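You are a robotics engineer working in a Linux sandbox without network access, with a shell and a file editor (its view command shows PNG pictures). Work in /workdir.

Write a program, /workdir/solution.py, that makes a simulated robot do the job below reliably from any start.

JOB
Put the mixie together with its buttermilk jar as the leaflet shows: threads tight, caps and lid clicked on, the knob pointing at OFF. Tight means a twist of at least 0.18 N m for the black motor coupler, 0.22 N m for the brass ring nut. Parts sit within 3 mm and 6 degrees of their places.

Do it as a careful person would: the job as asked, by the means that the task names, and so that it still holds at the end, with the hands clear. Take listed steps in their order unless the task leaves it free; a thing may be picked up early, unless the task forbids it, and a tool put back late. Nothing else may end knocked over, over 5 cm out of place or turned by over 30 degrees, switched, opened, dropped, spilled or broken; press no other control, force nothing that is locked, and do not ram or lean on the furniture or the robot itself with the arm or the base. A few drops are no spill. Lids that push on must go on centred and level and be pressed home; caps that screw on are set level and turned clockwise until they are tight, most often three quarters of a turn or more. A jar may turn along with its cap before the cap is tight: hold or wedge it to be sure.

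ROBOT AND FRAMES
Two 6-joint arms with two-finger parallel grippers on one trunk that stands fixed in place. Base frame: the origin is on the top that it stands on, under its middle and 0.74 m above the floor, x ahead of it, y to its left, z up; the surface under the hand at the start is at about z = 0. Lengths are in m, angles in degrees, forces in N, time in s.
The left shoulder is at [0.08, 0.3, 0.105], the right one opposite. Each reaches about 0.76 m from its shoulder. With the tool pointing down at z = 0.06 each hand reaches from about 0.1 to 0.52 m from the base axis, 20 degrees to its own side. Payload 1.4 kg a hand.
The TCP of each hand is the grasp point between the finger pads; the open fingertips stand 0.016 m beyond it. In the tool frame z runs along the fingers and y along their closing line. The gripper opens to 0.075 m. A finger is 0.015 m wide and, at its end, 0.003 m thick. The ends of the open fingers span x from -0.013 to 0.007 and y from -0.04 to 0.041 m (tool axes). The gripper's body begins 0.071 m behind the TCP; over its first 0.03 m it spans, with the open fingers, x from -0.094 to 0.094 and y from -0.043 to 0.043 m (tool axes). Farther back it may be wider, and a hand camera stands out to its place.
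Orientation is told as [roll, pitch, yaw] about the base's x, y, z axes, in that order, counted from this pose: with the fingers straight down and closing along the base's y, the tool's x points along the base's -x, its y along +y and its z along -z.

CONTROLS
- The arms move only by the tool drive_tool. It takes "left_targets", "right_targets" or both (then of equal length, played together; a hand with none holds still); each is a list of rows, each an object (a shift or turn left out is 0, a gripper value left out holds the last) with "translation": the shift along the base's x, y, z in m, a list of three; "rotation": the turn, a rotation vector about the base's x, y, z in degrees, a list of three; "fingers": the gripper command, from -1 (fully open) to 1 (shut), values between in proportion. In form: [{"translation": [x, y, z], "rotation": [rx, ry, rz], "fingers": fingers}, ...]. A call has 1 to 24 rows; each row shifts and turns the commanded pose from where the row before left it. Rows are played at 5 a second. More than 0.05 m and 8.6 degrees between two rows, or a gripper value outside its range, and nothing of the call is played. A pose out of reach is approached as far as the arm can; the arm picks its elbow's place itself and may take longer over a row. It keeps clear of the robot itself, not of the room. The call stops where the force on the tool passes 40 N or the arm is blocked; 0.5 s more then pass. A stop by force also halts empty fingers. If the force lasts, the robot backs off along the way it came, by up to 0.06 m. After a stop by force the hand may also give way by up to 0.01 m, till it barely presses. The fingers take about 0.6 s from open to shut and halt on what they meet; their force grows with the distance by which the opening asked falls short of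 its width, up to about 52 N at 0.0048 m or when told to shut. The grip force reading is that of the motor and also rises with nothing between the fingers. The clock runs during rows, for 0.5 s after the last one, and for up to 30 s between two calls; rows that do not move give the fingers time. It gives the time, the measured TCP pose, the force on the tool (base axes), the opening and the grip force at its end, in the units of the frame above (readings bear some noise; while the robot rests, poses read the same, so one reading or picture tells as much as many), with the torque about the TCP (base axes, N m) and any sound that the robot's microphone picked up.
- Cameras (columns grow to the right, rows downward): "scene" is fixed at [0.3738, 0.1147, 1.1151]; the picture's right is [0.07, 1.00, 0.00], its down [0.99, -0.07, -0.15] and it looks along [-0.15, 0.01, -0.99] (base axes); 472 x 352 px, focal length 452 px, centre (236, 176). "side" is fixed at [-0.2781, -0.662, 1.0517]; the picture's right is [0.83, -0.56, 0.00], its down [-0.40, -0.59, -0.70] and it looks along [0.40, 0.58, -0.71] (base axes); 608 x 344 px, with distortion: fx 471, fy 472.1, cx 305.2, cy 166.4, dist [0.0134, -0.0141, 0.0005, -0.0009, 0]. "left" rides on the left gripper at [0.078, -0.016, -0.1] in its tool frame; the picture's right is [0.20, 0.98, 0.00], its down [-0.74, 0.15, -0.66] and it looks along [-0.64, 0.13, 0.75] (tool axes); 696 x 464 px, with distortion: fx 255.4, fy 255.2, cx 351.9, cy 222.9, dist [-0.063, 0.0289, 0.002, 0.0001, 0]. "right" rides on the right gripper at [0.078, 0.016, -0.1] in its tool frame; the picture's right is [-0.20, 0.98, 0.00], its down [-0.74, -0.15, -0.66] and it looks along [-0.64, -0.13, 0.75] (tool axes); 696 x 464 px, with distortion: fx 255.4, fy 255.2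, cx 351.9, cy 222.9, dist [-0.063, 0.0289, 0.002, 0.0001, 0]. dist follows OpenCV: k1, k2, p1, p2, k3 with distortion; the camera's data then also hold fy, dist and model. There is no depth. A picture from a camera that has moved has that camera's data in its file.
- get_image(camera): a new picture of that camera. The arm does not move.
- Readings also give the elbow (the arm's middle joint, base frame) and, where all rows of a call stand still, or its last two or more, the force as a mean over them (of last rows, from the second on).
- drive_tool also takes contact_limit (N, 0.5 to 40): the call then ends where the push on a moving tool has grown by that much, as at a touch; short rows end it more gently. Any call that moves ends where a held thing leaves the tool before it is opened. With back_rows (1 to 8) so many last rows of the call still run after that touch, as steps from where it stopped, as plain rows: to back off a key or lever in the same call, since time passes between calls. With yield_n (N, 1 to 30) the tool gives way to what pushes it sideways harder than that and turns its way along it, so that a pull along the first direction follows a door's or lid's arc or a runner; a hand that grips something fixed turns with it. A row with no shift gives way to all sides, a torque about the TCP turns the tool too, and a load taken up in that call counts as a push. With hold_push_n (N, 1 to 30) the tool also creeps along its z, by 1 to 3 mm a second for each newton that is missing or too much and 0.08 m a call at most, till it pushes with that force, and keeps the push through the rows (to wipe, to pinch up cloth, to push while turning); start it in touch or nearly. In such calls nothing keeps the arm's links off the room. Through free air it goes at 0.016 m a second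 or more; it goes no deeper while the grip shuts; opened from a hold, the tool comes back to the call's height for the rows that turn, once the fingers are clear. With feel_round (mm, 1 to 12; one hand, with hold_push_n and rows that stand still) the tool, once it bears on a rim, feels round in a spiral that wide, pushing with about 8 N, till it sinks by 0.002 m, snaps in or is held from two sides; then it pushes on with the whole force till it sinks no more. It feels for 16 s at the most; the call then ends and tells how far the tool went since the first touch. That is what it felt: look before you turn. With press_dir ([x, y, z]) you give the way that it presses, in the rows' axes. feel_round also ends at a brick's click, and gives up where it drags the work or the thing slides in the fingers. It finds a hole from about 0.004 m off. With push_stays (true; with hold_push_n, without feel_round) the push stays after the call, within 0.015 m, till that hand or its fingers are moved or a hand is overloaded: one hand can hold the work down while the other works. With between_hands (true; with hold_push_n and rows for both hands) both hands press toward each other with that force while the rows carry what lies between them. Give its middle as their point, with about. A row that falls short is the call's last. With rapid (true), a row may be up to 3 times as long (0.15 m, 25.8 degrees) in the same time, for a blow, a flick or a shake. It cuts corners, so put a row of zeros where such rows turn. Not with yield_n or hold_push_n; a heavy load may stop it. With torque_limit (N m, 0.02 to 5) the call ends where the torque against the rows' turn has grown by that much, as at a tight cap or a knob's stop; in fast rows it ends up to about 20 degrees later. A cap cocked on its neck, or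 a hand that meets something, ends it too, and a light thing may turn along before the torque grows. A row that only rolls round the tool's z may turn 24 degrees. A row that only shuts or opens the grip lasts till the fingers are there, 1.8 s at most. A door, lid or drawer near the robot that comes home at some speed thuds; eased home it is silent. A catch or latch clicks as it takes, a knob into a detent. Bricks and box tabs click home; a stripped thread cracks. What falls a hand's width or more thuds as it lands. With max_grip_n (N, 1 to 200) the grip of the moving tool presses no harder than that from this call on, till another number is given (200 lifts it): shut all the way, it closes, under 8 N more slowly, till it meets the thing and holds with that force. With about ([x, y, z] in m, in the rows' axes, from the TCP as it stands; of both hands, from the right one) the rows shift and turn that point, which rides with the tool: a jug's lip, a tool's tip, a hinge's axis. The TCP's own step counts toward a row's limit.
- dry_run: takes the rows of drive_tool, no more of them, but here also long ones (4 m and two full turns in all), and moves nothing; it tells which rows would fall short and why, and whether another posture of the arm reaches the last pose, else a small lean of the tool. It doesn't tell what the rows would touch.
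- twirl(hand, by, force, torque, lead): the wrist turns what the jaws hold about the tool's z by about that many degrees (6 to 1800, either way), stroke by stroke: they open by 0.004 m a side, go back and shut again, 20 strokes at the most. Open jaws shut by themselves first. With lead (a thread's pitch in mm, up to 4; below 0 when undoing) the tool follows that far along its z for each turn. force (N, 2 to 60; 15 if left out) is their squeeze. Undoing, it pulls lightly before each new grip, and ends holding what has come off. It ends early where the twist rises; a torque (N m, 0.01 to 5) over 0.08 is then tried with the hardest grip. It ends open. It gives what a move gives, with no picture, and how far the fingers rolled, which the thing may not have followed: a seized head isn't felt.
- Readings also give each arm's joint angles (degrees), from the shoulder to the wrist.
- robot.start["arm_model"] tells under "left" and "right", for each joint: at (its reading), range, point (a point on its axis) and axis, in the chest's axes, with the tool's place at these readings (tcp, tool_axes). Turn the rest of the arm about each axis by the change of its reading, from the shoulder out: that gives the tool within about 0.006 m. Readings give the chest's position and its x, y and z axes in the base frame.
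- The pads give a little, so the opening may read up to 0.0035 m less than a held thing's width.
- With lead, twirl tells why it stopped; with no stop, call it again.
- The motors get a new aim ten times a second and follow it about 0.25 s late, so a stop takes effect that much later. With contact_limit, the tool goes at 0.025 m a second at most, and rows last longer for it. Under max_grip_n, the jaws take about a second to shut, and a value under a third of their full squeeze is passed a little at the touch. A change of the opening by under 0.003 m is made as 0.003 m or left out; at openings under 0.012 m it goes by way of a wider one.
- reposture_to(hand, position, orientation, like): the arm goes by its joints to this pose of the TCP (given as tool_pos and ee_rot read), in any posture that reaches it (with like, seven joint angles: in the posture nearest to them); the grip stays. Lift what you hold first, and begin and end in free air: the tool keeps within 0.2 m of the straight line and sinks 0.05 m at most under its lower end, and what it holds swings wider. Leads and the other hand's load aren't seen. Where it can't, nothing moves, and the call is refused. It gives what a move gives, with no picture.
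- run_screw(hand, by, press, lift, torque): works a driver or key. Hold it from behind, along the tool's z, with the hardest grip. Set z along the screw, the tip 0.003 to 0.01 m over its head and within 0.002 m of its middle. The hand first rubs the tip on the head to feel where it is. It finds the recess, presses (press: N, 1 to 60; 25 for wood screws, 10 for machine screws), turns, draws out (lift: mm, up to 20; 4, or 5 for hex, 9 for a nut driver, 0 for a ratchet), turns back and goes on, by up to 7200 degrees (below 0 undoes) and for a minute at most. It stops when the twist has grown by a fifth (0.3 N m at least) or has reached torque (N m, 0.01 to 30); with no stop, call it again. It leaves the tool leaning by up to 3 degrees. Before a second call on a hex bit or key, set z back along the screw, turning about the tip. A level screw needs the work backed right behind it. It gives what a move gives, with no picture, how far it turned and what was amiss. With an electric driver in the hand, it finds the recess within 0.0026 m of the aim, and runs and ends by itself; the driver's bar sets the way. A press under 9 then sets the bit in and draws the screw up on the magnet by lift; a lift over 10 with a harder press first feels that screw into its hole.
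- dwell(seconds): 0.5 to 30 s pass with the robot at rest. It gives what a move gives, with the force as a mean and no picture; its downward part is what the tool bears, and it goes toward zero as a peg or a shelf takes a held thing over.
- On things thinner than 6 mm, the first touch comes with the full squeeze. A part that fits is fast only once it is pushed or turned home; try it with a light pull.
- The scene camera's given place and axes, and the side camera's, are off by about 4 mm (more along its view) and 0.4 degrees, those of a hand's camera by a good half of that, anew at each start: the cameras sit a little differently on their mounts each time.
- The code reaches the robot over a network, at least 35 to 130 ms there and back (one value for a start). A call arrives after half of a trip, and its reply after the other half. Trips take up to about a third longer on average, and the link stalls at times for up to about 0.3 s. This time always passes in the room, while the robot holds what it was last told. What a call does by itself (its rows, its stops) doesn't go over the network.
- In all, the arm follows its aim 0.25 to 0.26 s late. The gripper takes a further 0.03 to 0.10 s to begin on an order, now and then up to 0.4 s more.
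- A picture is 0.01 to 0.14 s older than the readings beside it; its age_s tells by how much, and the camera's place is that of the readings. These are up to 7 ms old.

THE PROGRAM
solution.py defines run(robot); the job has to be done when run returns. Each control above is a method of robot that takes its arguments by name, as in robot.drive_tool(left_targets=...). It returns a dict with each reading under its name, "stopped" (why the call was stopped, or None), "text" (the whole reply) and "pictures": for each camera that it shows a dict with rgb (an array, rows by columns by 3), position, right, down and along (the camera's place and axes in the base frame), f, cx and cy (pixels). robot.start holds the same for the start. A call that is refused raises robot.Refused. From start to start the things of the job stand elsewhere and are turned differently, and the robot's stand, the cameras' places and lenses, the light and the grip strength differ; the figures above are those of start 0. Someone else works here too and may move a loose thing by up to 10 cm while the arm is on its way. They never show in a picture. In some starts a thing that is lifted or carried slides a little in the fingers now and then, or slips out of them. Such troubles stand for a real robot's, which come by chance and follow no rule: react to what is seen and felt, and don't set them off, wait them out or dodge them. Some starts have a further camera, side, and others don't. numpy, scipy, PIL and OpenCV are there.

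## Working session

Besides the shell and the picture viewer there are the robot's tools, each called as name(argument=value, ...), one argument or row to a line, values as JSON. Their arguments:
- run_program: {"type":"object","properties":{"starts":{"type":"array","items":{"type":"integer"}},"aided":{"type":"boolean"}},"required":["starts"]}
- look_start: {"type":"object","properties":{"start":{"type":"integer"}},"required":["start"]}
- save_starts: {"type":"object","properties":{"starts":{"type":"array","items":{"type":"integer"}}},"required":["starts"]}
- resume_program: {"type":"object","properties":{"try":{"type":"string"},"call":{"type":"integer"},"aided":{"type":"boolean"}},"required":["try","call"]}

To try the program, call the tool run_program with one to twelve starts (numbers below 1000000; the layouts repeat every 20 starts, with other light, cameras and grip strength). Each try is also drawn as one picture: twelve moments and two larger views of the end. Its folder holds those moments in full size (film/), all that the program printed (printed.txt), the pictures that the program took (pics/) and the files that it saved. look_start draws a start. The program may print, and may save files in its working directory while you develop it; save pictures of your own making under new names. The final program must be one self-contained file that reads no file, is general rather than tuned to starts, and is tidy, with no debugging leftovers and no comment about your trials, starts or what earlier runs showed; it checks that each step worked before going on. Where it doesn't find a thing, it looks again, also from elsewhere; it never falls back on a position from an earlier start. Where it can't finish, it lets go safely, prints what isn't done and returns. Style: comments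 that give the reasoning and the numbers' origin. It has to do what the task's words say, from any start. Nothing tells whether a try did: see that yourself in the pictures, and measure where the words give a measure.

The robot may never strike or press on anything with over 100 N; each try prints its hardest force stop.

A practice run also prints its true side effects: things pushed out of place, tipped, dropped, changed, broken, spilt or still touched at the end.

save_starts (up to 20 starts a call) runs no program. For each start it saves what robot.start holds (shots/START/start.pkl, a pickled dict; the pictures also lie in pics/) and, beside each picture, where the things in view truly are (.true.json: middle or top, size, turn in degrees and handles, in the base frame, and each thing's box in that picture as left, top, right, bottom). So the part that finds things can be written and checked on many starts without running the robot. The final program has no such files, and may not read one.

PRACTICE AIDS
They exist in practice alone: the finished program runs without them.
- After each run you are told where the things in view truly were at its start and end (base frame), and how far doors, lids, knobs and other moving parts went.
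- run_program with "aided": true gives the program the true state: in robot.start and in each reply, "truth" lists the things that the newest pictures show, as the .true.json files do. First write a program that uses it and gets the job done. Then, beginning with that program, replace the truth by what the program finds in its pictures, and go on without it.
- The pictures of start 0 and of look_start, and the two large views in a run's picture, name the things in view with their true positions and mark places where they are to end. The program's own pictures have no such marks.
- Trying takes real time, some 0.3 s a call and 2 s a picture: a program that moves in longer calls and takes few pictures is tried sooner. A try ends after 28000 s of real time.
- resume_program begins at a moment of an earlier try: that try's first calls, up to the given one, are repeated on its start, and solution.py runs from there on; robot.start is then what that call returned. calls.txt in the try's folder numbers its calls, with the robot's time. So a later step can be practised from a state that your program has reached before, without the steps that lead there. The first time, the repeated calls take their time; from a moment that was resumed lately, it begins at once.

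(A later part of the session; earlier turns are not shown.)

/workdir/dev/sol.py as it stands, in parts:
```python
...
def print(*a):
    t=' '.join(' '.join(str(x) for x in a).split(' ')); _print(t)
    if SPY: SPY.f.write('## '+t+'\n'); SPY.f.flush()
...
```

```bash
cd /workdir && cat > /tmp/k.py <<'EOF'
import glob,re
for d in sorted(glob.glob('runs/029*')+glob.glob('runs/030*')+glob.glob('runs/037*')):
    L=open(d+'/calls.log').read()
    s=L[L.index('CHECKPOINT nut over'):L.index('CHECKPOINT spacer')].split('\n')
    st=[l for l in s if l.startswith('#  stroke')]
    if 'True' in st[1]:
        print(d); k=0
        for l in s:
            k+=l.startswith('#  stroke')
            if k>3: break
            if l.startswith('#  look'): print('  L',l.split('|')[1].split('rel')[1][:120])
            elif l[0].isdigit() and 'image' not in l: print(re.sub(r" t[0-9.]+ drive|stopped.*|\{.*\}",'',l)[:150])
EOF
python3 /tmp/k.py
```

```text
runs/029_start128
456 r n5 [-0.3 0. -7.8] [-0. 0.1 -0.] -> [316.6 -5.5 183.4] [-0.5 -15.0 48.9] F[1.6 1.2 0.3] T[-0.05 0.05 0.03] g42.9/20.5
457 r n5 [0.1 0.1 -7.4] [0. -0. -0.] -> [316.1 -5.8 178.8] [-0.6 -15.3 48.9] F[2.2 1.7 1.4] T[0.08 0.09 0.01] g42.9/21.1
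458 r n4 [0. -0.9 1.1] [-0.4 0.4 -0.1] -> [316.6 -6. 179.] [-0.6 -14.8 48.8] F[-1.6 -1.2 -2.9] T[0.09 -0.05 0.02] g42.9/20.8
  L  [ -0.6 0.5 158.4] TRUE [316. 1. 158.] top 169 tilt 0 yaw 40.0
461 r n5 [-1.7 1.8 -3.4] [-1.1 0.3 -39.9]  -> [315.6 -3.6 179.2] [-0.6 -14.8 9.9] F[6.4 7.1 6.7] T[-0.19 0.08 0.11] g42.9/21.3
462 r n3 [0.8 1.4 6.5] [1.3 -0.8 1.] [-0.3] -> [315.6 -3.8 180.1] [-0.6 -14.9 10.0] F[1.3 -0.2 -0.7] T[-0.02 0.0 0.01] g48.9/0.1
  L  [ -0.3 0.5 158.4] TRUE [317. 1. 158.] top 169 tilt 0 yaw 1.0
465 r n12 [5.3 -3.8 1.9] [-0.8 -1.1 79.] -> [322.3 -7.7 185.5] [-0.6 -15.9 88.0] F[-0.6 -2.2 -2.4] T[0.01 0.0 -0.07] g48.9/0.1
466 r n6 [-2.4 1.3 -4.1] [-1.1 0.6 1.] -> [317.2 -5.3 183.3] [-0.1 -14.5 89.5] F[0.0 -0.2 0.7] T[-0.02 0.05 -0.01] g48.9/0.1
467 r n6 [2.9 -2. -1.7] [0.2 0.1 -0.7] -> [319.1 -6.9 181.4] [0.0 -14.4 89.4] F[0.8 1.7 1.2] T[-0.05 0.01 0.02] g48.9/0.0
  L  [ -0. 0.3 158.1] TRUE [317. 0. 158.] top 169 tilt 0 yaw 11.0
470 r n4 [0. 0. 0.] [0. 0. 0.]  [1.0] -> [320.2 -6.3 180.2] [-0.1 -14.5 89.6] F[-0.4 0.5 0.1] T[-0.08 0.06 0.02] g42.4/21.2
471 r n11 [-4.5 1.8 -7.9] [-2.6 -1. -80.2]  -> [320.1 -6.1 179.8] [0.1 -14.5 83.0] F[-6.1 -5.2 -1.1] T[0.13 -0.14 -0.02] g42.4/26.3 
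472 r n1 [0.4 -3. -3.4] [-0.4 0.5 -2.]  -> [320.2 -6.9 179.9] [-0.1 -15.0 81.5] F[2.2 1.5 3.7] T[-0.11 0.19 0.04] g42.1/42.2
473 r n1 [0. 0.3 -0.] [-0. -0.1 -2.]  -> [320.3 -7.2 179.7] [-0.1 -14.7 79.8] F[-1.6 -1.5 0.2] T[-0.05 0.16 0.09] g42.1/42.3
474 r n1 [-0.2 -0. 0.3] [0. -0.1 -2.]  -> [320.2 -7.1 179.8] [-0.1 -14.7 78.1] F[-0.5 -0.6 0.1] T[0.11 -0.05 0.15] g42.1/41.9
475 r n1 [-0.3 -0.1 -0.3] [-0.1 0. -2.]  -> [320.2 -7.1 179.9] [-0.1 -14.6 76.5] F[-1.3 -0.9 -0.8] T[0.08 -0.13 0.2] g42.1/42.0
476 r n1 [-0.2 0. -0.1] [-0. -0. -2.]  -> [320.1 -7. 179.8] [0.0 -14.6 74.6] F[0.9 0.5 2.1] T[0.04 -0.16 0.18] g42.1/42.0
477 r n1 [-0.1 0. -0.] [-0. -0. -2.]  -> [319.3 -6.7 180.] [-0.2 -15.0 72.6] F[3.9 4.3 4.0] T[0.04 0.08 0.22] g42.1/42.1
478 r n1 [0.1 0.3 -0.2] [-0. -0. -2.]  -> [319.5 -6.8 179.7] [-0.1 -14.9 70.9] F[1.3 2.0 3.4] T[0.06 -0.02 0.23] g42.1/41.6
479 r n1 [-0.2 0. 0.3] [0. -0.1 -2.]  -> [318.8 -6.2 180.] [-0.2 -14.8 69.3] F[4.7 3.9 5.7] T[0.22 -0.1 0.41] g42.1/41.7
480 r n1 [-0.2 0. 0.2] [0. -0.1 -2.]  -> [319.7 -7.1 179.7] [-0.2 -14.7 67.3] F[-1.3 -1.5 -0.9] T[0.16 -0.17 0.34] g42.1/41.7
481 r n1 [-0.1 0.1 -0.] [-0. -0. -2.]  -> [319.6 -7. 179.8] [-0.2 -14.7 65.8] F[-0.9 -0.7 0.5] T[0.2 -0.19 0.33] g42.1/41.3
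482 r n1 [-0.3 -0. -0.3] [-0.1 0. -2.]  -> [319.6 -7.1 179.8] [-0.2 -14.7 63.8] F[-1.6 -2.2 -1.4] T[0.17 -0.27 0.37] g42.1/41.7
483 r n1 [-0.3 0.1 -0.1] [-0. -0. -1.9]  -> [319.2 -7. 180.] [-0.5 -14.8 62.3] F[1.5 0.9 1.8] T[0.14 -0.2 0.42] g42.1/42.1
484 r n1 [-0.1 0.3 0.3] [0. -0.1 -1.9]  -> [319. -6.7 179.9] [-0.5 -14.7 59.2] F[1.8 1.6 0.8] T[0.02 0.07 0.1] g42.1/41.8
485 r n1 [-0.2 0.2 -0.] [-0. -0. -1.9]  -> [319.1 -6.5 179.8] [-0.3 -14.7 55.8] F[0.4 -0.8 -0.5] T[-0.04 -0.09 0.06] g42.1/42.0
486 r n1 [-0.2 0.2 -0.] [-0. -0. -1.9]  -> [318.8 -6. 179.8] [-0.3 -14.7 54.1] F[1.9 0.9 1.1] T[-0.04 -0.04 0.12] g42.1/41.5
487 r n1 [-0.3 0.1 -0.2] [-0.1 -0. -1.9]  -> [319.2 -6.3 179.7] [-0.3 -14.7 52.0] F[-1.1 -1.0 0.2] T[0.01 -0.07 0.05] g42.1/42.0
488 r n1 [-0.2 0.1 -0.1] [-0. -0. -1.9]  -> [319.1 -6.4 179.5] [-0.3 -14.7 50.1] F[-2.3 -1.1 0.5] T[-0.01 -0.06 0.09] g42.1/41.7
489 r n1 [-0.2 0.2 -0.] [-0. -0. -1.9]  -> [318.7 -6.1 179.5] [-0.3 -14.7 48.1] F[-2.9 -2.9 -0.9] T[-0.01 -0.08 0.07] g42.1/41.3
490 r n1 [-0.2 0.2 0.1] [-0. -0. -1.9]  -> [318.4 -5.8 179.8] [-0.4 -14.8 46.2] F[0.5 -0.2 0.9] T[-0.06 -0.03 0.12] g42.1/41.5
491 r n1 [-0.1 0.3 0.2] [0. -0.1 -1.9]  -> [318.2 -5.6 179.5] [-0.5 -14.8 44.1] F[-1.4 -1.6 0.8] T[0.01 0.01 0.11] g42.1/41.2
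492 r n1 [0.2 -0.2 0.] [-0. -0. -2.]  -> [318.6 -6. 179.7] [-0.5 -14.9 42.5] F[1.8 1.5 3.1] T[-0.09 0.06 0.08] g42.1/40.9
493 r n1 [-0.2 0.2 0.] [-0. -0. -1.9]  -> [318.5 -5.8 179.6] [-0.5 -14.9 40.5] F[-1.6 -1.3 0.4] T[0.0 -0.1 0.05] g42.1/41.3
494 r n1 [-0.2 0.2 0.] [-0. -0. -1.9]  -> [317.9 -5.1 180.1] [-0.6 -15.1 38.7] F[5.9 6.7 6.6] T[-0.09 0.1 0.12] g42.1/41.3
495 r n1 [0.6 -0.4 -0.3] [-0.1 -0. -2.1]  -> [319. -5.6 179.7] [-0.5 -15.1 36.2] F[1.1 0.6 2.5] T[-0.06 -0.08 0.07] g42.1/41.4
496 r n1 [-0.1 0.2 -0.2] [-0. -0. -1.9]  -> [319. -5.4 179.4] [-0.6 -15.0 34.5] F[-4.0 -3.3 0.1] T[0.1 -0.14 0.1] g42.1/41.2
497 r n1 [-0.2 0.1 0.5] [0. -0.1 -1.9]  -> [318.9 -5.2 179.8] [-0.5 -15.2 32.4] F[0.8 0.4 2.1] T[-0.04 -0.01 0.05] g42.1/41.5
498 r n1 [-0.1 0.3 -0.4] [-0.1 -0. -1.9]  -> [318.8 -5. 179.8] [-0.5 -15.3 30.7] F[0.9 0.8 2.5] T[-0.09 -0.06 0.07] g42.1/41.5
499 r n1 [-0.2 0.2 -0.1] [-0. -0. -1.9]  -> [318.7 -4.7 179.8] [-0.5 -15.3 28.5] F[2.5 2.4 3.6] T[-0.18 0.04 0.09] g41.9/40.9
500 r n1 [-0.2 0.2 0.] [-0. -0. -1.9]  -> [319.4 -5.1 179.8] [-0.4 -15.1 26.6] F[-1.3 0.7 1.9] T[-0.08 -0.11 0.04] g41.9/41.5
501 r n1 [-0.2 0.1 0.4] [0. -0.1 -1.9]  -> [318.6 -4.5 179.5] [-0.6 -15.3 24.8] F[0.6 0.0 1.0] T[-0.11 -0.03 0.08] g41.9/40.8
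502 r n1 [0. 0.2 -0.4] [-0.1 -0. -2.]  -> [319. -4.8 179.5] [-0.5 -15.1 22.9] F[-1.8 -3.2 -0.4] T[0.04 -0.12 0.09] g41.9/40.6
503 r n1 [-0.2 0.1 0.3] [0. -0.1 -1.9]  -> [319.1 -5. 179.7] [-0.5 -15.3 21.1] F[0.9 1.1 1.8] T[-0.1 -0.1 0.04] g41.9/41.0
504 r n1 [-0. 0.2 -0.3] [-0.1 -0. -1.9]  -> [318.1 -3.8 179.9] [-0.6 -15.2 19.0] F[6.2 6.6 7.1] T[-0.18 -0.01 0.13] g41.9/41.1
505 r n1 [0.3 -0.3 0.5] [0. -0.1 -2.]  -> [319. -4.7 179.4] [-0.5 -15.3 16.8] F[0.7 1.2 3.1] T[-0.17 -0.08 0.1] g41.9/40.8
506 r n1 [-0. 0.3 -0.5] [-0.1 0. -1.9]  -> [319. -4.6 179.2] [-0.5 -15.3 15.0] F[-1.9 -2.4 0.2] T[-0.11 -0.06 0.1] g41.9/40.9
507 r n1 [-0.1 0.2 0.] [-0. -0. -1.9]  -> [319.2 -4.5 179.5] [-0.7 -15.1 13.0] F[2.5 3.4 5.7] T[-0.08 -0.14 0.07] g41.9/40.5
508 r n1 [-0.2 0.1 0.5] [0. -0.1 -1.9]  -> [318.1 -3.8 179.3] [-0.8 -15.2 10.8] F[-1.0 -2.8 0.3] T[-0.02 0.0 0.06] g41.9/40.8
509 r n1 [0.2 -0.1 0.] [-0. -0. -2.]  -> [319.2 -4.5 179.7] [-0.7 -15.0 9.4] F[0.3 0.7 1.4] T[-0.06 -0.12 0.09] g41.9/41.0
510 r n1 [-0.2 0. -0.3] [-0.1 0. -1.9]  -> [318.8 -4.3 179.6] [-0.6 -15.1 7.2] F[-1.5 -0.5 0.3] T[-0.14 -0.04 0.09] g41.9/40.6
511 r n1 [0.1 0.4 0.4] [0. -0.1 -1.9]  -> [319. -4.5 179.5] [-0.7 -15.2 5.3] F[-1.5 -1.4 -0.1] T[-0.12 -0.09 0.06] g41.9/41.4
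512 r n1 [-0.1 0.2 -0.1] [-0. -0. -1.9]  -> [318.8 -4.4 179.7] [-0.6 -15.3 3.4] F[1.0 0.6 3.0] T[-0.21 -0.03 0.1] g41.9/40.6
513 r n3 [3.3 -0.8 3.7] [0.8 -0.7 0.3] [-0.3] -> [319.1 -5.2 178.3] [-0.8 -15.1 3.1] F[0.7 1.8 1.1] T[0.01 0.02 0.04] g48.9/0.0
  L  [ 0. 0.1 157.9] TRUE [317. 0. 157.] top 168 tilt 0 yaw -74.0
516 r n13 [2.2 -2.9 0.9] [-0. 0.4 85.5] -> [321.9 -9.4 180.7] [-0.1 -15.1 87.4] F[-6.0 -6.9 -6.5] T[0.1 -0.04 0.01] g48.9/0.1
517 r n6 [-2.5 3. -0.1] [-0.3 0.2 1.5] -> [319.5 -7.8 183.] [0.0 -14.6 89.5] F[-0.1 0.5 0.5] T[-0.04 0.03 0.01] g48.9/0.1
518 r n6 [0.1 1. -2.4] [0. 0.1 -0.4] -> [319.1 -6.4 179.5] [0.0 -14.6 89.4] F[0.9 0.4 1.4] T[-0.02 0.04 0.04] g48.9/0.0
  L  [ 0.2 0. 157.8] TRUE [317. 0. 157.] top 168 tilt 0 yaw -55.0
521 r n4 [0. 0. 0.] [0. 0. 0.]  [1.0] -> [319.2 -6.3 179.5] [0.0 -14.6 89.4] F[0.4 -0.8 0.9] T[0.07 0.01 0.02] g43.2/21.2
522 r n11 [-4. 2. -7.4] [-3. -1.3 -80.2]  -> [318.6 -7.1 179.4] [-0.1 -14.3 72.5] F[0.3 0.4 0.4] T[-0.11 0.05 0.0] g43.2/20.8 
523 r n1 [-0.2 2. -5.4] [-0.5 0.7 -1.4]  -> [318.6 -7. 179.1] [0.0 -14.2 71.5] F[-0.8 -1.1 2.8] T[-0.02 -0.13 -0.01] g42.9/42.0
524 r n1 [-0.1 0. -0.] [-0. -0. -2.]  -> [318.5 -6.9 179.] [0.0 -14.3 69.9] F[1.3 -0.4 3.1] T[-0.05 0.08 0.1] g42.9/41.2
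525 r n1 [-0.1 0. -0.] [-0. -0. -2.]  -> [317.9 -6.4 179.] [-0.2 -14.1 68.5] F[-1.7 -3.4 0.2] T[0.18 -0.06 0.2] g42.9/41.9
526 r n1 [-0. -0.1 0.2] [-0. -0.1 -2.]  -> [317.6 -6.4 178.9] [-0.2 -14.2 66.5] F[-5.4 -8.1 0.0] T[0.28 -0.18 0.33] g42.9/41.8
527 r n1 [-0.1 0.1 -0.2] [-0.1 -0. -2.]  -> [318.4 -6.9 179.3] [-0.1 -14.4 63.9] F[5.9 5.5 8.5] T[-0.03 0.06 0.02] g42.9/41.5
528 r n1 [-0.2 0.1 -0.] [-0. -0. -2.]  -> [318.3 -6.8 178.8] [-0.1 -14.1 61.6] F[-4.6 -6.6 0.1] T[0.11 -0.19 0.06] g42.9/41.8
529 r n1 [-0.1 0. 0.1] [-0. -0.1 -2.]  -> [318.1 -6.4 178.9] [-0.1 -14.3 59.8] F[0.0 0.6 2.9] T[-0.12 -0.04 0.08] g42.9/41.4
530 r n1 [-0.1 0.1 -0.1] [-0. -0. -2.]  -> [317.4 -5.4 179.3] [-0.2 -14.3 57.8] F[-0.2 -1.2 1.0] T[-0.06 -0.08 0.11] g42.9/41.8
531 r n1 [-0.1 0. 0.2] [-0. -0.1 -2.]  -> [317.6 -5.4 179.3] [-0.5 -14.2 55.8] F[5.8 6.1 7.1] T[-0.04 0.16 0.05] g42.9/42.2
532 r n1 [0.1 -0.5 -0.1] [-0.1 -0. -2.1]  -> [318.2 -6.3 178.8] [-0.2 -14.3 53.9] F[1.3 0.4 1.9] T[-0.17 -0.03 0.08] g42.9/41.6
533 r n1 [-0. 0.4 0.1] [-0. -0.1 -2.]  -> [318.9 -6.5 178.8] [-0.2 -14.3 51.8] F[-3.7 -4.1 -0.3] T[-0.07 -0.13 0.04] g42.9/42.1
534 r n1 [-0.2 0.2 0.] [-0. -0. -2.]  -> [317.5 -5.6 178.9] [-0.4 -14.4 49.9] F[1.5 2.0 4.1] T[-0.13 0.08 0.06] g42.9/41.4
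535 r n1 [-0.2 0.2 -0.2] [-0.1 -0. -2.]  -> [317.2 -5.3 178.8] [-0.5 -14.3 47.5] F[-1.3 -3.1 -0.4] T[0.15 0.0 0.08] g42.9/41.7
536 r n1 [-0.1 0.1 0.] [-0. -0. -2.]  -> [317.1 -5.1 178.8] [-0.6 -14.3 45.5] F[-2.6 -4.8 0.1] T[0.23 -0.02 0.11] g42.9/40.8
537 r n1 [0.1 -0.1 -0.] [-0. -0. -2.]  -> [317.2 -5. 179.3] [-0.6 -14.3 43.5] F[5.6 5.6 8.3] T[-0.14 0.08 0.11] g42.9/41.7
538 r n1 [-0.4 -0. -0.1] [-0.1 -0. -2.]  -> [318.3 -6.1 178.6] [-0.4 -14.3 41.8] F[-5.8 -6.1 -0.2] T[0.05 -0.2 0.08] g42.9/41.9
539 r n1 [0. 0.4 0.1] [0. -0.1 -2.]  -> [317.1 -5. 178.6] [-0.6 -14.5 39.9] F[-0.5 -2.6 0.9] T[0.01 0.0 0.06] g42.9/41.8
540 r n1 [-0.1 0.1 -0.] [-0. -0. -2.]  -> [317.1 -4.8 178.5] [-0.6 -14.5 38.1] F[-6.1 -6.6 -0.4] T[0.09 -0.05 0.11] g42.9/42.2
541 r n1 [-0.1 0.1 0.] [-0. -0. -2.]  -> [317. -4.6 179.] [-0.7 -14.5 35.8] F[5.5 5.3 7.8] T[-0.09 0.15 0.13] g42.9/41.8
542 r n1 [-0. 0.1 0.] [-0. -0. -2.]  -> [316.9 -4.6 178.5] [-0.7 -14.5 33.7] F[-3.3 -5.0 0.0] T[0.05 0.01 0.11] g42.9/41.7
543 r n1 [-0.1 0.1 0.] [-0. -0. -2.]  -> [316.8 -4.4 179.2] [-0.8 -14.6 31.9] F[5.9 3.5 7.3] T[0.1 0.13 0.13] g42.9/41.5
544 r n1 [0.2 -0.1 0.] [-0. -0. -2.]  -> [316.9 -4.4 179.1] [-0.7 -14.5 29.6] F[3.4 3.3 6.1] T[-0.05 0.09 0.08] g42.9/41.6
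545 r n1 [-0.1 0.2 0.] [-0. -0. -2.]  -> [316.9 -4.4 178.8] [-0.8 -14.4 28.0] F[-4.9 -6.6 -0.2] T[0.18 -0.05 0.1] g42.9/41.5
546 r n1 [-0.2 0.2 0.] [-0. -0. -2.]  -> [316.8 -4.1 178.8] [-0.9 -14.5 25.9] F[-3.1 -4.3 -1.0] T[0.19 -0.01 0.08] g42.9/41.7
547 r n1 [0. 0.1 0.] [-0. -0. -2.]  -> [317. -4.4 178.9] [-0.7 -14.5 23.9] F[1.0 0.1 2.6] T[-0.23 -0.06 0.09] g42.9/41.3
548 r n1 [-0.1 0.2 0.] [-0. -0. -2.]  -> [316.9 -4.2 178.9] [-0.8 -14.7 21.8] F[0.3 -0.7 1.6] T[-0.02 0.01 0.16] g42.9/41.6
549 r n1 [-0. 0.1 0.] [-0. -0. -2.]  -> [316.7 -3.9 178.5] [-0.9 -14.6 19.9] F[-3.6 -6.9 0.4] T[0.09 0.03 0.15] g42.9/41.1
550 r n1 [-0. 0.1 0.] [-0. -0. -2.]  -> [317.3 -4.6 178.5] [-1.0 -14.7 17.7] F[-7.9 -7.3 0.1] T[0.19 -0.11 -0.01] g42.6/41.7
551 r n1 [-0. 0.1 0.] [-0. -0. -2.]  -> [316.8 -4.2 178.6] [-0.8 -14.7 16.0] F[-2.6 -4.0 0.7] T[-0.01 -0.11 0.05] g42.6/41.3
552 r n1 [-0. 0.1 0.] [-0. -0. -2.]  -> [316.8 -3.9 178.7] [-1.0 -14.6 13.9] F[-4.0 -5.4 -0.4] T[0.05 -0.01 0.12] g42.6/41.8
553 r n1 [-0. 0.1 0.] [-0. -0. -2.]  -> [316.7 -3.9 178.8] [-0.8 -14.7 12.3] F[1.3 1.9 4.9] T[-0.17 0.1 0.1] g42.6/40.9
554 r n1 [-0. 0.1 0.] [-0. -0. -2.]  -> [316.8 -3.9 178.9] [-0.8 -14.8 10.2] F[3.0 1.4 3.8] T[-0.23 0.07 0.08] g42.6/41.3
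555 r n1 [-0. 0.1 0.] [-0. -0.1 -2.]  -> [316.8 -3.9 179.] [-0.9 -14.8 8.2] F[3.0 2.5 5.1] T[-0.05 -0.03 0.13] g42.6/41.3
556 r n1 [0. 0.1 0.] [-0. -0.1 -2.]  -> [316.5 -3. 178.7] [-0.9 -15.0 6.2] F[-0.9 -2.5 0.4] T[-0.04 0.03 0.02] g42.6/41.0
557 r n1 [0. 0.1 0.] [-0. -0.1 -2.]  -> [316.5 -2.8 178.7] [-1.1 -14.8 4.0] F[-2.6 -4.7 -0.2] T[0.05 0.06 0.09] g42.6/41.2
558 r n3 [0.2 1.6 3.4] [0.4 -0.3 0.9] [-0.3] -> [316.8 -1.3 176.2] [-1.2 -14.6 4.4] F[0.7 -0.3 0.2] T[-0.02 0.05 0.02] g48.6/0.0
  L  [ 0.1 0.1 157.4] TRUE [317. 0. 157.] top 168 tilt 0 yaw -140.0
561 r n13 [4.2 -5.1 1.5] [0.9 0.5 85.] -> [321.9 -6. 179.3] [0.1 -15.0 88.8] F[5.0 5.6 5.2] T[-0.16 0.04 -0.1] g48.6/0.0
562 r n6 [-1.3 -0.6 0.8] [-0.3 -0.1 0.1] -> [319.5 -6.1 178.] [0.2 -14.4 89.1] F[0.7 -0.3 0.5] T[0.0 0.01 0.01] g48.6/0.1
563 r n6 [1. -1.4 2.4] [0.3 -0.2 -0.3] -> [319.6 -7. 182.6] [0.1 -14.6 89.0] F[0.2 1.3 0.1] T[-0.02 0.05 -0.05] g48.6/0.1
  L  [ 0.2 -0.1 157.4] TRUE [317. 0. 157.] top 168 tilt 0 yaw -131.0
566 r n4 [0. 0. 0.] [0. 0. 0.]  [1.0] -> [320.1 -7.6 182.1] [0.0 -14.8 88.9] F[0.9 1.0 1.5] T[-0.07 0.05 -0.04] g42.4/20.8
567 r n11 [-5.2 2.1 -9.3] [-2.9 -1.3 -80.]  -> [316.6 -4.1 181.2] [-0.9 -15.3 10.1] F[-6.3 -7.5 -0.6] T[0.1 -0.09 0.12] g42.4/26.7
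runs/030_start148
472 r n5 [-0.4 0.4 -8.3] [0. 0.1 -0.1] -> [318.6 -6.3 183.7] [-0.3 -15.1 48.4] F[1.1 1.8 0.7] T[0.02 0.03 -0.01] g42.6/26.4
473 r n5 [-0.1 0.2 -6.4] [-0. -0. -0.] -> [318.6 -6.8 181.] [-0.3 -15.8 48.5] F[0.6 1.8 2.6] T[-0.11 0.03 -0.02] g42.6/26.0
474 r n4 [-0.4 -0.5 0.8] [-0.4 0.4 0.1] -> [319. -7.1 181.] [-0.3 -15.5 48.4] F[-0.2 -0.2 -1.1] T[-0.03 -0.07 -0.01] g42.6/26.0
  L  [ 0. -0.5 158.4] TRUE [317. 0. 158.] top 169 tilt 0 yaw 39.0
477 r n5 [-2.6 0.5 -5.7] [-1.1 -0.4 -39.9]  -> [317.7 -4.3 180.8] [-0.4 -16.0 9.2] F[-4.2 -7.1 -3.7] T[0.01 -0.02 0.13] g42.6/26.0
478 r n3 [2.1 1.9 8.1] [1.5 -1.3 0.5] [-0.3] -> [319.4 -4.1 183.2] [0.1 -16.5 9.2] F[-1.0 -0.4 0.0] T[0.04 -0.02 -0.02] g48.6/0.0
  L  [ 0.4 -0.3 158.2] TRUE [317. 0. 158.] top 169 tilt 0 yaw 0.0
481 r n12 [3.8 -3.9 -0.7] [-1.2 0. 79.5] -> [322.4 -8.8 183.4] [0.0 -16.5 87.9] F[-1.2 -2.3 -1.1] T[0.07 0.02 -0.05] g48.6/0.1
482 r n6 [-1.8 1.6 -1.9] [-0.9 -0. 0.7] -> [320.1 -6.6 183.5] [-0.3 -15.4 89.2] F[-0.7 0.4 -0.5] T[0.01 0.03 0.01] g48.6/0.0
483 r n6 [0.1 -0.8 -2.3] [-0. 0.2 -0.3] -> [319.6 -7.3 180.5] [0.0 -15.0 89.1] F[1.2 -0.3 0.2] T[0.03 0.05 -0.01] g48.6/0.1
  L  [ 0.4 -0.3 158.2] TRUE [317. 0. 158.] top 169 tilt 0 yaw 11.0
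486 r n4 [0. 0. 0.] [0. 0. 0.]  [1.0] -> [319.7 -7. 178.1] [0.0 -15.0 89.1] F[1.4 1.6 1.3] T[-0.01 0.1 0.0] g42.4/20.3
487 r n11 [-4.5 1.7 -7.9] [-2.1 -1.6 -80.2]  -> [318.8 -6.8 178.5] [-0.4 -15.0 80.6] F[-2.2 -3.4 -0.5] T[0.06 0.06 -0.07] g42.1/25.8 
488 r n1 [0.8 -2.1 -4.5] [-0.6 0.5 -2.1]  -> [319.1 -7.1 178.2] [-0.2 -14.9 78.7] F[1.5 2.1 2.8] T[-0.07 0.22 0.03] g41.9/41.6
489 r n1 [-0.3 0.1 -0.] [-0. -0. -2.]  -> [319.2 -7.2 178.2] [-0.3 -14.8 76.9] F[-0.2 -0.4 1.3] T[0.07 -0.03 0.1] g41.9/42.3
490 r n1 [-0.3 0.2 -0.] [-0. -0. -2.]  -> [319.5 -7.6 178.4] [-0.5 -14.9 76.0] F[4.2 2.9 4.6] T[-0.02 0.0 0.2] g41.9/42.9
491 r n1 [-0.3 0.2 -0.] [-0. -0. -2.]  -> [319. -7.4 178.3] [-0.6 -15.0 74.2] F[1.8 1.0 4.1] T[0.0 0.0 0.3] g41.9/42.3
492 r n1 [-0.2 0.1 -0.] [-0. -0.1 -2.]  -> [318.5 -7.4 178.3] [-0.8 -15.3 72.3] F[3.0 2.5 4.8] T[-0.11 0.06 0.3] g41.9/42.0
493 r n1 [0.4 0. -0.2] [-0. -0. -2.1]  -> [318.8 -7.4 178.1] [-0.8 -15.1 70.8] F[-2.4 -3.3 0.7] T[0.03 -0.19 0.31] g41.9/41.9
494 r n1 [-0.3 0.1 0.5] [0. -0.1 -2.]  -> [318.7 -7.3 178.2] [-0.9 -15.1 69.3] F[-0.6 -0.5 0.5] T[0.03 -0.2 0.43] g41.9/42.3
495 r n1 [-0.1 -0.3 -0.4] [-0.1 -0. -2.]  -> [318.7 -7.1 178.1] [-0.9 -15.1 67.7] F[-0.9 -0.5 0.7] T[-0.01 -0.27 0.41] g41.9/42.4
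496 r n1 [-0.2 0.1 -0.] [-0. -0.1 -2.]  -> [318.2 -6.6 178.5] [-1.2 -15.0 66.1] F[-6.1 -4.1 0.1] T[-0.05 -0.33 0.42] g41.9/41.6
497 r n1 [0.6 -0.6 -0.] [-0. -0.1 -2.1]  -> [318. -6.5 178.6] [-1.3 -14.9 64.3] F[-4.6 -5.7 0.9] T[0.05 -0.48 0.47] g41.9/42.0
498 r n1 [-0.1 0.1 -0.] [-0. -0.1 -2.]  -> [318.1 -6.6 178.9] [-1.7 -15.0 62.5] F[2.6 2.6 3.7] T[-0.07 -0.41 0.56] g41.9/41.8
499 r n3 [-0.6 2.5 3.5] [-0.2 -1.7 3.8] [-0.3] -> [315.8 -6.1 178.1] [-1.9 -14.7 63.2] F[-1.5 0.2 1.1] T[0.15 -0.19 0.17] g49.1/0.4
  L  [ 0.1 -0.2 158. ] TRUE [316. 0. 158.] top 169 tilt 0 yaw -13.0
502 r n6 [3.8 -2.1 1.3] [0.7 1.4 26.3] -> [321.8 -8.4 179.7] [-0.9 -15.1 87.8] F[0.2 -0.9 -0.7] T[0.0 -0.01 -0.03] g49.0/0.0
503 r n6 [-0.8 0.9 0.7] [0.4 0.8 0.9] -> [320.4 -7.7 179.8] [0.2 -15.1 88.8] F[-0.5 0.6 0.9] T[-0.04 -0.03 -0.04] g49.0/0.0
  L  [ -0. -0.2 158.1] TRUE [316. 0. 158.] top 169 tilt 0 yaw -13.0
506 r n4 [0. 0. 0.] [0. 0. 0.]  [1.0] -> [320. -7.3 179.8] [0.3 -15.2 89.0] F[-0.7 -1.0 0.3] T[0.06 -0.02 0.06] g42.2/21.1
507 r n11 [-6.5 2.5 -7.5] [-3.2 -1.2 -79.8]  -> [317.5 -6.8 180.8] [-0.6 -15.4 72.2] F[3.6 2.9 2.9] T[-0.07 0.06 -0.07] g42.1/26.7 
508 r n1 [1.5 -1.7 -6.4] [-0.5 1.5 -1.5]  -> [319. -7.9 179.2] [0.5 -15.4 70.2] F[-1.5 -0.7 2.2] T[-0.09 -0.2 0.03] g41.8/41.5
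509 r n1 [-0.1 0. 0.] [-0.1 -0.1 -2.]  -> [319.4 -7.8 179.3] [0.4 -15.4 69.2] F[1.5 -0.3 1.9] T[-0.11 -0.13 0.11] g41.8/42.3
510 r n1 [-0.5 -0.1 0.1] [-0. -0. -2.]  -> [318.3 -7.3 179.5] [0.2 -15.2 67.5] F[0.2 -1.9 1.1] T[0.1 -0.12 0.21] g41.8/42.1
511 r n1 [-0.3 0.2 -0.] [-0. -0. -2.]  -> [318.6 -7.6 179.5] [0.2 -15.2 65.8] F[1.9 1.7 3.9] T[-0.13 -0.09 0.21] g41.8/42.4
512 r n1 [-0.2 0.2 -0.] [-0. -0. -2.]  -> [317.8 -7. 179.6] [0.1 -15.1 64.3] F[4.8 3.2 5.7] T[0.16 -0.16 0.35] g41.8/42.4
513 r n1 [-0.3 0.2 -0.] [-0. -0. -2.]  -> [318.1 -7.3 179.5] [0.1 -15.1 61.9] F[0.3 0.7 2.7] T[0.03 -0.13 0.2] g41.8/41.7
514 r n1 [-0.2 0.2 -0.] [-0. -0. -2.]  -> [318.1 -7.2 179.4] [0.1 -15.1 59.7] F[1.5 0.3 3.4] T[-0.09 -0.2 0.25] g41.8/42.0
515 r n1 [-0.3 0.2 -0.] [-0. -0. -2.]  -> [317.8 -7.1 179.4] [0.1 -15.1 58.2] F[1.1 1.1 4.1] T[-0.09 -0.17 0.27] g41.8/42.0
516 r n1 [-0.2 0.1 -0.] [-0. -0. -2.]  -> [317.8 -7.1 179.4] [-0.1 -15.1 56.4] F[0.7 0.0 3.5] T[0.08 -0.11 0.3] g41.8/41.5
517 r n1 [-0.1 0.1 -0.] [-0. -0. -2.]  -> [317.7 -7.1 179.1] [-0.1 -15.2 54.7] F[-6.1 -6.7 0.5] T[0.3 -0.47 0.35] g41.8/41.7
518 r n1 [-0. 0.1 0.1] [-0. -0.1 -2.]  -> [317.8 -7. 179.3] [0.0 -15.2 52.9] F[2.2 0.8 2.9] T[0.11 -0.24 0.34] g41.8/42.2
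519 r n1 [-0.1 0.1 -0.] [-0. -0. -2.]  -> [317.5 -6.8 179.2] [0.0 -15.1 51.2] F[-4.8 -4.4 -0.2] T[0.15 -0.48 0.48] g41.8/41.8
520 r n1 [-0.1 0. -0.1] [-0.1 -0. -2.]  -> [317.1 -6.5 179.8] [-0.4 -15.2 49.6] F[-1.0 -1.7 0.5] T[0.17 -0.53 0.53] g41.8/41.9
521 r n1 [0.6 -0.5 -0.] [-0. -0. -2.1]  -> [317.5 -6.9 179.5] [-0.4 -15.2 47.7] F[-5.7 -7.1 0.0] T[0.22 -0.63 0.57] g41.8/41.9
522 r n3 [1. 0.4 3.9] [0.7 -0.4 3.4] [-0.3] -> [316. -8.4 179.] [0.5 -14.6 48.1] F[-1.5 -0.7 -1.2] T[0.21 -0.27 0.1] g49.0/0.1
  L  [ 0.1 -0.2 157.9] TRUE [316. 1. 157.] top 168 tilt 0 yaw -56.0
525 r n8 [2.7 -0.2 1.3] [0.6 -0.1 41.1] -> [321.1 -6.8 179.1] [0.4 -15.4 88.0] F[-2.7 -1.3 -2.7] T[-0.01 -0.04 -0.03] g48.8/0.1
  L  [ -0. -0. 157.9] TRUE [316. 1. 157.] top 168 tilt 0 yaw -56.0
528 r n4 [0. 0. 0.] [0. 0. 0.]  [1.0] -> [320.7 -6.9 179.] [0.7 -15.3 88.4] F[-1.6 -1.8 -0.1] T[0.05 -0.16 0.02] g43.0/21.5
529 r n10 [-6.4 1.9 -7.4] [-3.2 -1.2 -79.5]  -> [318.1 -5.7 178.8] [0.5 -15.1 63.9] F[-5.0 -6.3 -0.9] T[0.13 0.02 -0.07] g43.0/20.8 
```

```bash
cd /workdir && ls src dev old && wc -l src/* && cat src/p6_handling*
```

```text
dev:
at
ba.py
build.sh
c0.pkl
c1.py
c11.pkl
c2.py
c9.pkl
cam.py
col.pkl
cs.py
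e1.py
e10.py
e11.py
e2.py
e3.py
e4.py
e5.py
e6.py
e7.py
e8.py
e9.py
ed.py
final.py
fy.py
gen1.py
harness.py
hd.py
hf.py
hm.py
jd.py
jy.py
k1.py
k2.py
k3.py
k4.py
kin.py
lg
lgs
lib0.py
mf.py
mk.py
mv.py
nd.py
o0
o11
off.py
ov.py
plan.py
plot.py
pr.py
probe_tw.py
rg.py
rg2.py
sf.py
shapes0.py
sk.py
sk2.py
sk3.py
sl.py
sol.py
sq.py
st.py
sv.py
t1.py
t2.py
t3.py
t4.py
t5.py
t6.py
t7.py
t8.py
tr.py
tz.py
v1.pkl
v2.pkl
x.pkl

old:
final_031.py
src_019
src_020
src_029
src_031

src:
head.txt
p1_geom.py
p2_parts.py
p3_belief.py
p3b_find.py
p4_arm.py
p5_bench.py
p6_handling.py
p7_job.py
    10 src/head.txt
   241 src/p1_geom.py
   104 src/p2_parts.py
   242 src/p3_belief.py
   126 src/p3b_find.py
   217 src/p4_arm.py
   366 src/p5_bench.py
   248 src/p6_handling.py
   443 src/p7_job.py
  1997 total


# ---------------------------------------------------------------- the leaflet

class Step:
    """One picture of the leaflet. Lengths are given in mm, as measured on the parts.

    fit: 'loose' drops into place, 'thread' is screwed, 'tight' is pushed on, 'snap' also clicks.
    base, seat: the part that this one is centred on, and its place in that part's frame.
    entry: how far over its seat it first meets its guide; rest: where it stops if merely set down;
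    clear: from where up it is free of everything.
    width, depth: the size between the pads, and how far over the part's bottom the fingers end.
    squeeze: grip force in N. leans: the range of tool leans that leaves the hand room.
    repeat: the turn after which the part looks the same again (0: any).
    span: the gap at which both fingertips stand on the part's top, to press it.
    """

    def __init__(self, fit, base, seat, entry, rest, clear, width, depth, squeeze, leans=(8, 36), repeat=0, span=5):
        self.fit, self.base, self.squeeze, self.leans, self.repeat = fit, base, squeeze, leans, repeat
        self.seat = (np.array(seat) if np.ndim(seat) else seat * Z) * MM
        self.entry, self.rest, self.clear, self.width, self.depth = np.array([entry, rest, clear, width, depth]) * MM
        self.span = span * MM
        self.push = {'loose': 12, 'thread': 4}.get(fit, 24)  # N at the most; beyond that the pads slide down the part


STEPS = {
    'shield': Step('loose', 'motor', 100, 17, 0, 17, 37.8, 1.5, 20),
    'coupler': Step('thread', 'motor', 108, 9, 4, 9, 32, 6, 25),
    'spindle': Step('loose', 'motor', 119, 8, 0, 8, 8, 24, 30),
    'foot': Step('loose', 'motor', 100, 54, 0, 94, 28.4, 47, 50, repeat=120),
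    'seal': Step('tight', 'foot', 43, 22, 20, 52, 51.8, 0, 40),
    'jar': Step('loose', 'foot', 48.7, 15.3, 0, 46, 3, 48, 50, repeat=360),
    'nut': Step('thread', 'foot', 52, 13, 6, 65, 43.6, 4, 25, (16, 20)),
    'spacer': Step('loose', 'spindle', 46.5, 29.5, 0, 52, 20, 1.5, 20, (18, 30)),
    'whipper': Step('loose', 'spindle', 54.5, 21.5, 0, 44, 17.6, 5, 25, (18, 32)),
    'cap': Step('snap', 'spindle', 66.5, 9.5, 2, 32, 22, 3, 45, (20, 40)),
    'lid': Step('snap', 'jar', 62, 6, 2, 6, 36, 17, 50, (20, 40), span=24.5),
    'stopper': Step('snap', 'lid', 19.5, 8, 2, 8, 31.8, 9.5, 45, (20, 40)),
    'knob': Step('snap', 'motor', (KNOB_X, 0, PANEL_Z), 10, 2.5, 10, 36, 4, 45, repeat=360),
}
JAR_SLOPE = 9.5  # degrees by which the jar's wall widens upward
TRAY_LEAN = 38  # beyond this lean the hand's camera would come down on a tray's rim
SIDES = (0, 0, 60, -60, 0, 95, -95, 30)  # from which side each new try at a step prefers to take the part
SURE = 0.88  # nineteen in twenty true sightings are better than this
SLIP = spread([2.5, 0.2, 2.5], [0.5, 5, 0.5])  # between the pads a part can slide and swivel
NUDGE = spread([1.5, 1.5, 3], 2.5)  # a part that is let go may sink and settle


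def tool_yaw(pose):
    return wrap(heading(pose.R[:, 1]) - 90)


def grips(name, yaw, lean):
    """Tool poses in the part's frame. The jar is too wide, and is taken by its wall, away from the handle."""
    # A leaning fingertip dips by its 6 mm half width.
    grip = hand_at(Z * (STEPS[name].depth + (1 + 6 * np.sin(np.radians(lean))) * MM), yaw, lean)
    if name != 'jar':
        return [grip]
    ahead, aside = turn(Z, yaw)[:, :2].T
    return [grip.turned(turn(ahead, -s * JAR_SLOPE), grip(TIP)).shifted(s * 55.5 * MM * aside)
            for s in (1, -1) if angle_between(s * aside, -Y) > 20]


# ---------------------------------------------------------------- finding, taking and setting down

class Handling(Bench):
    def __init__(self, robot):
        super().__init__(robot)
        self.homes, self.attempt = {}, 0

    def outlooks(self, everywhere):
        """Postures from which the hands' cameras overlook the table, 30 mm over the highest loose thing."""
        views = [(0.38, 0.42, 0), (0.23, 0.44, 0), (0.25, 0.27, -45), (0.37, 0.16, 0), (0.24, 0.1, 0)]
        if everywhere:
            views += [(0.2, 0.15, -100), (0.22, 0.46, 100), (0.42, 0.3, -70), (0.42, 0.3, 70), (0.3, 0.3, 0)]
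        for arm in self.arms:
            for x, y, yaw in views:
                yield arm, arm.lean_to(hand_at(np.array([x, arm.sign * y, 0.15]), arm.sign * yaw, 0))

    def look_from(self, arm, q, names):
        self.make_way(arm, q)
        self.travel(arm, q, None if arm.held else FULL_GAP)
        self.pictures, self.agreement = [self.snap(arm)], {}
        self.scan(self.pictures[0], names)
        self.refit('motor')

    def survey(self):
        for arm in self.arms:
            self.hoist(arm, arm.pose(), [0.15 - arm.tip()[2]])
        for arm, q in self.outlooks(False):
            self.look_from(arm, q, list(SHAPES))
        for name in SHAPES:
            if self.trust[name] < SURE:
                self.find(name)
        self.homes = {name: self.parts[name].pose().p for name in STEPS}

    def find(self, name):
        """Seek a part that is not where it was: in the last pictures, then from elsewhere."""
        dbg('FIND', name)
        last = self.parts[name].pose().p if name in self.parts else np.zeros(3)
        views = [(arm, arm.q) for arm in self.arms if apart(arm.tip(), last) < 0.2]
        views += sorted(self.outlooks(True), key=lambda v: apart(v[0].nominal(v[1]).p, last) + bool(v[0].held))
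        self.trust[name] = 0.0
        for arm, q in views:
            if self.trust[name] < SURE + 0.03 * self.attempt and self.clearance(arm, q, self.posts(), []) > ROOM / 2:
                self.look_from(arm, q, [name])
        if not self.trust[name]:
            raise Missing(name, 'is nowhere to be seen')

    def watch(self, arms, name, doubt=None):
        """Look, follow up the things that were moved, and give up the present move if it depends on one."""
        self.look(arms, name, doubt)
        needed = [name, 'motor']
        strays = {n: self.parts[n].pose().p for n in self.loose()
                  if self.agreement.get(n, 1) < (0.55 if n in needed else 0.3) * USUAL[n]}
        unseen = list(strays)
        self.trust.update({n: 0.0 if n in strays else max(self.trust[n], self.agreement.get(n, 0) / USUAL[n])
                           for n in self.loose()})
        for picture in self.pictures:
            found = self.scan(picture, unseen, 0.14)
            unseen = [n for n in unseen if n not in found]
        if len(unseen) < len(strays):
            self.refit(name)
        for n in needed:
            if n in strays and apart(strays[n], self.parts[n].pose().p) > 5 * MM:
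                raise Failed(f'the {n} was moved')
        for n in needed[:1 + (apart(arms[0].tip(), self.parts['motor'].pose().p) < 0.03)]:
            if self.agreement.get(n, 1) < 0.3 * USUAL[n]:
                raise Missing(n)

    def plan(self, arm, name, pose, goals, leans, cramped, push=0):
        """Cost and pose of the easiest grip on the part at `pose` that also reaches `goals(grip)`.

        Where the first goal is `cramped`, the hand's room is checked there as well.
        """
        mounted = pose.p[2] > 0.09
        posts = self.posts(self.parts if mounted else [name])
        gap = STEPS[name].width + 12 * MM
        best, found = np.inf, None
        liked = SIDES[self.attempt]
        for lean in range(leans[0], min(leans[1], 90 if mounted else TRAY_LEAN) + 1, 2):
            for off in sorted(range(-105, 106, 15), key=abs):
                for grip in grips(name, arm.bearing(pose.p) + off - heading(pose.R[:, 0]), lean):
                    ends = goals(grip)
                    askew = wrap(tool_yaw(ends[0]) - arm.bearing(ends[0].p))
                    cost = lean / 4 + ((off - liked) / 60) ** 2 + (askew / 30) ** 2
                    qs = []
                    for target in ends + [(pose @ grip).shifted((0.012 if mounted else 0.03) * Z), pose @ grip]:
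                        qs.append(arm.reach(target) if cost < best else None)
                        # Near full stretch, a few millimetres more take many degrees of the elbow.
                        if qs[-1] is None or arm.beyond(qs[-1]) > -np.radians(2) or qs[-1][ELBOW] < np.radians(35):
                            break
                    else:
                        free = self.clearance(arm, np.array(qs[-2:] + qs[:cramped]), posts, [], table=False, gap=gap)
                        cost += np.maximum(15 - free / MM, 0).sum() / 3 + 0.4 * max(push - arm.strength(qs[0]), 0)
                        if free.min() > 2 * MM and cost < best:
                            best, found = cost, grip
        return best, found

    def opening(self, name):
        """The gap that frees a part. Round the nut, the jar leaves the fingers next to no room."""
        mounted = self.parts[name].pose().p[2] > 0.035
        return STEPS[name].width + (16 if not mounted else 5 if name == 'nut' else 10) * MM

    def clamp(self, arm, name):
        step = STEPS[name]
        self.drive(arm, [], gap=0, still=4, max_grip_n=step.squeeze)
        if not max(step.width - 7 * MM, 0.7 * MM) < arm.gap < step.width + 3 * MM:
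            self.drive(arm, [], gap=self.opening(name), still=4)
            raise Failed(f'the fingers do not close on the {name}')

    def take(self, arm, name, grip):
        step, part, gap = STEPS[name], self.parts[name], self.opening(name)
        dbg('grip', name, arm.side, round(tool_yaw(part.pose() @ grip)), round(angle_between(grip.R[:, 2], -Z)))
        top = size_of(name)[1] - step.depth
        hover = self.headroom(arm, part.pose() @ grip, top + 0.03, gap=gap)
        self.make_way(arm, arm.lean_to(part.pose() @ grip))
        self.travel(arm, arm.lean_to((part.pose() @ grip).shifted(hover * Z)), gap)
        self.watch([arm], name, NUDGE)
        if part.parent is None and name not in self.agreement:
            raise Missing(name, 'is out of sight')
        self.hoist(arm, part.pose() @ grip, ladder(hover, top + 7 * MM, 20 * MM))
        self.watch([arm], name)
        self.settle(arm, (part.pose() @ grip).shifted(4 * MM * Z), 3 * MM)
        self.watch([arm], name)
        self.grasp(arm, name, grip)

    def grasp(self, arm, name, grip):
        part = self.parts[name]
        self.settle(arm, part.pose() @ grip, 0.8 * MM)
        self.clamp(arm, name)
        arm.held, arm.held_gap = part, arm.gap
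        part.attach(arm)
        # The pads centre the part and stand it square between them.
        part.loosen(spread([0.4, 2, 0.3], [2, 0.7, 2]))
        if name != 'jar':
            up = part.local.R[:, 2]
            square = Pose(swing(up, up * [1, 0, 1]) @ part.local.R, part.local.p * [1, 0, 1])
            part.expect(square, spread([99, 0.3, 99], [0.5, 99, 5]))

    def lift(self, arm):
        self.rise(arm, 0.035)
        self.watch([arm], arm.held.name, SLIP)

    def let_go(self, arm, name, onto):
        part, arm.held = self.parts[name], None
        part.attach(onto)
        part.loosen(spread([0.7, 0.7, 1], 1.5))
        self.slide(arm, [arm.pose()], gap=self.opening(name), still=4)

    def release(self, arm, name, onto):
        self.let_go(arm, name, onto)
        self.rise(arm, size_of(name)[1] - STEPS[name].depth + 0.02)

    def free_spots(self, name):
        """Places on the trays that other parts have left; those of the rings have pegs."""
        radius = size_of(name)[0]
        posts = np.vstack([self.posts([name])] + [(*self.homes[n], 0.015) for n in ('seal', 'spacer')])
        for home in self.homes.values():
            middle = np.mean([p for p in self.homes.values() if apart(p, home) < 0.25], 0)
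            # A part's place is at least 35 mm from its tray's rim; a wider part is set farther in.
            spot = home + unit((middle - home) * [1, 1, 0]) * 1.5 * max(radius - 0.03, 0)
            if room_at(spot, posts) > radius + 0.012:
                yield spot

    def standing(self, arm, name, spot, grip, off=0):
        """The tool pose that stands a part on `spot`; one with a marked side is turned as it will be needed."""
        spin = heading(self.parts['motor'].pose().R[:, 0])
        if STEPS[name].repeat != 360:
            spin = arm.bearing(spot) - tool_yaw(grip)
        return Pose(turn(Z, spin + off), spot) @ grip

    def set_down(self, arm, spots):
        """Stand the held part on the first of these places where the hand has room."""
        part = arm.held
        for spot, off in itertools.product(spots, (0, 25, -25, 50, -50)):
            q = arm.reach(self.standing(arm, part.name, spot, part.local.inv(), off))
            if q is not None and self.clearance(arm, q, self.posts(), [], table=False, gap=arm.gap + 0.012) > 0:
                break
        else:
            raise Failed(f'there is no room to set the {part.name} down')
        self.make_way(arm, q)
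        self.travel(arm, arm.lean_to(arm.model(q)[0].shifted(0.035 * Z)))
        self.look([arm], part.name, SLIP)
        # The last 5 mm only load the soft joints, by about 3 N.
        self.hoist(arm, self.standing(arm, part.name, spot, part.local.inv(), off), ladder(0.03, -0.005, 6 * MM))
        self.release(arm, part.name, None)
        self.watch([arm], part.name, NUDGE)
```

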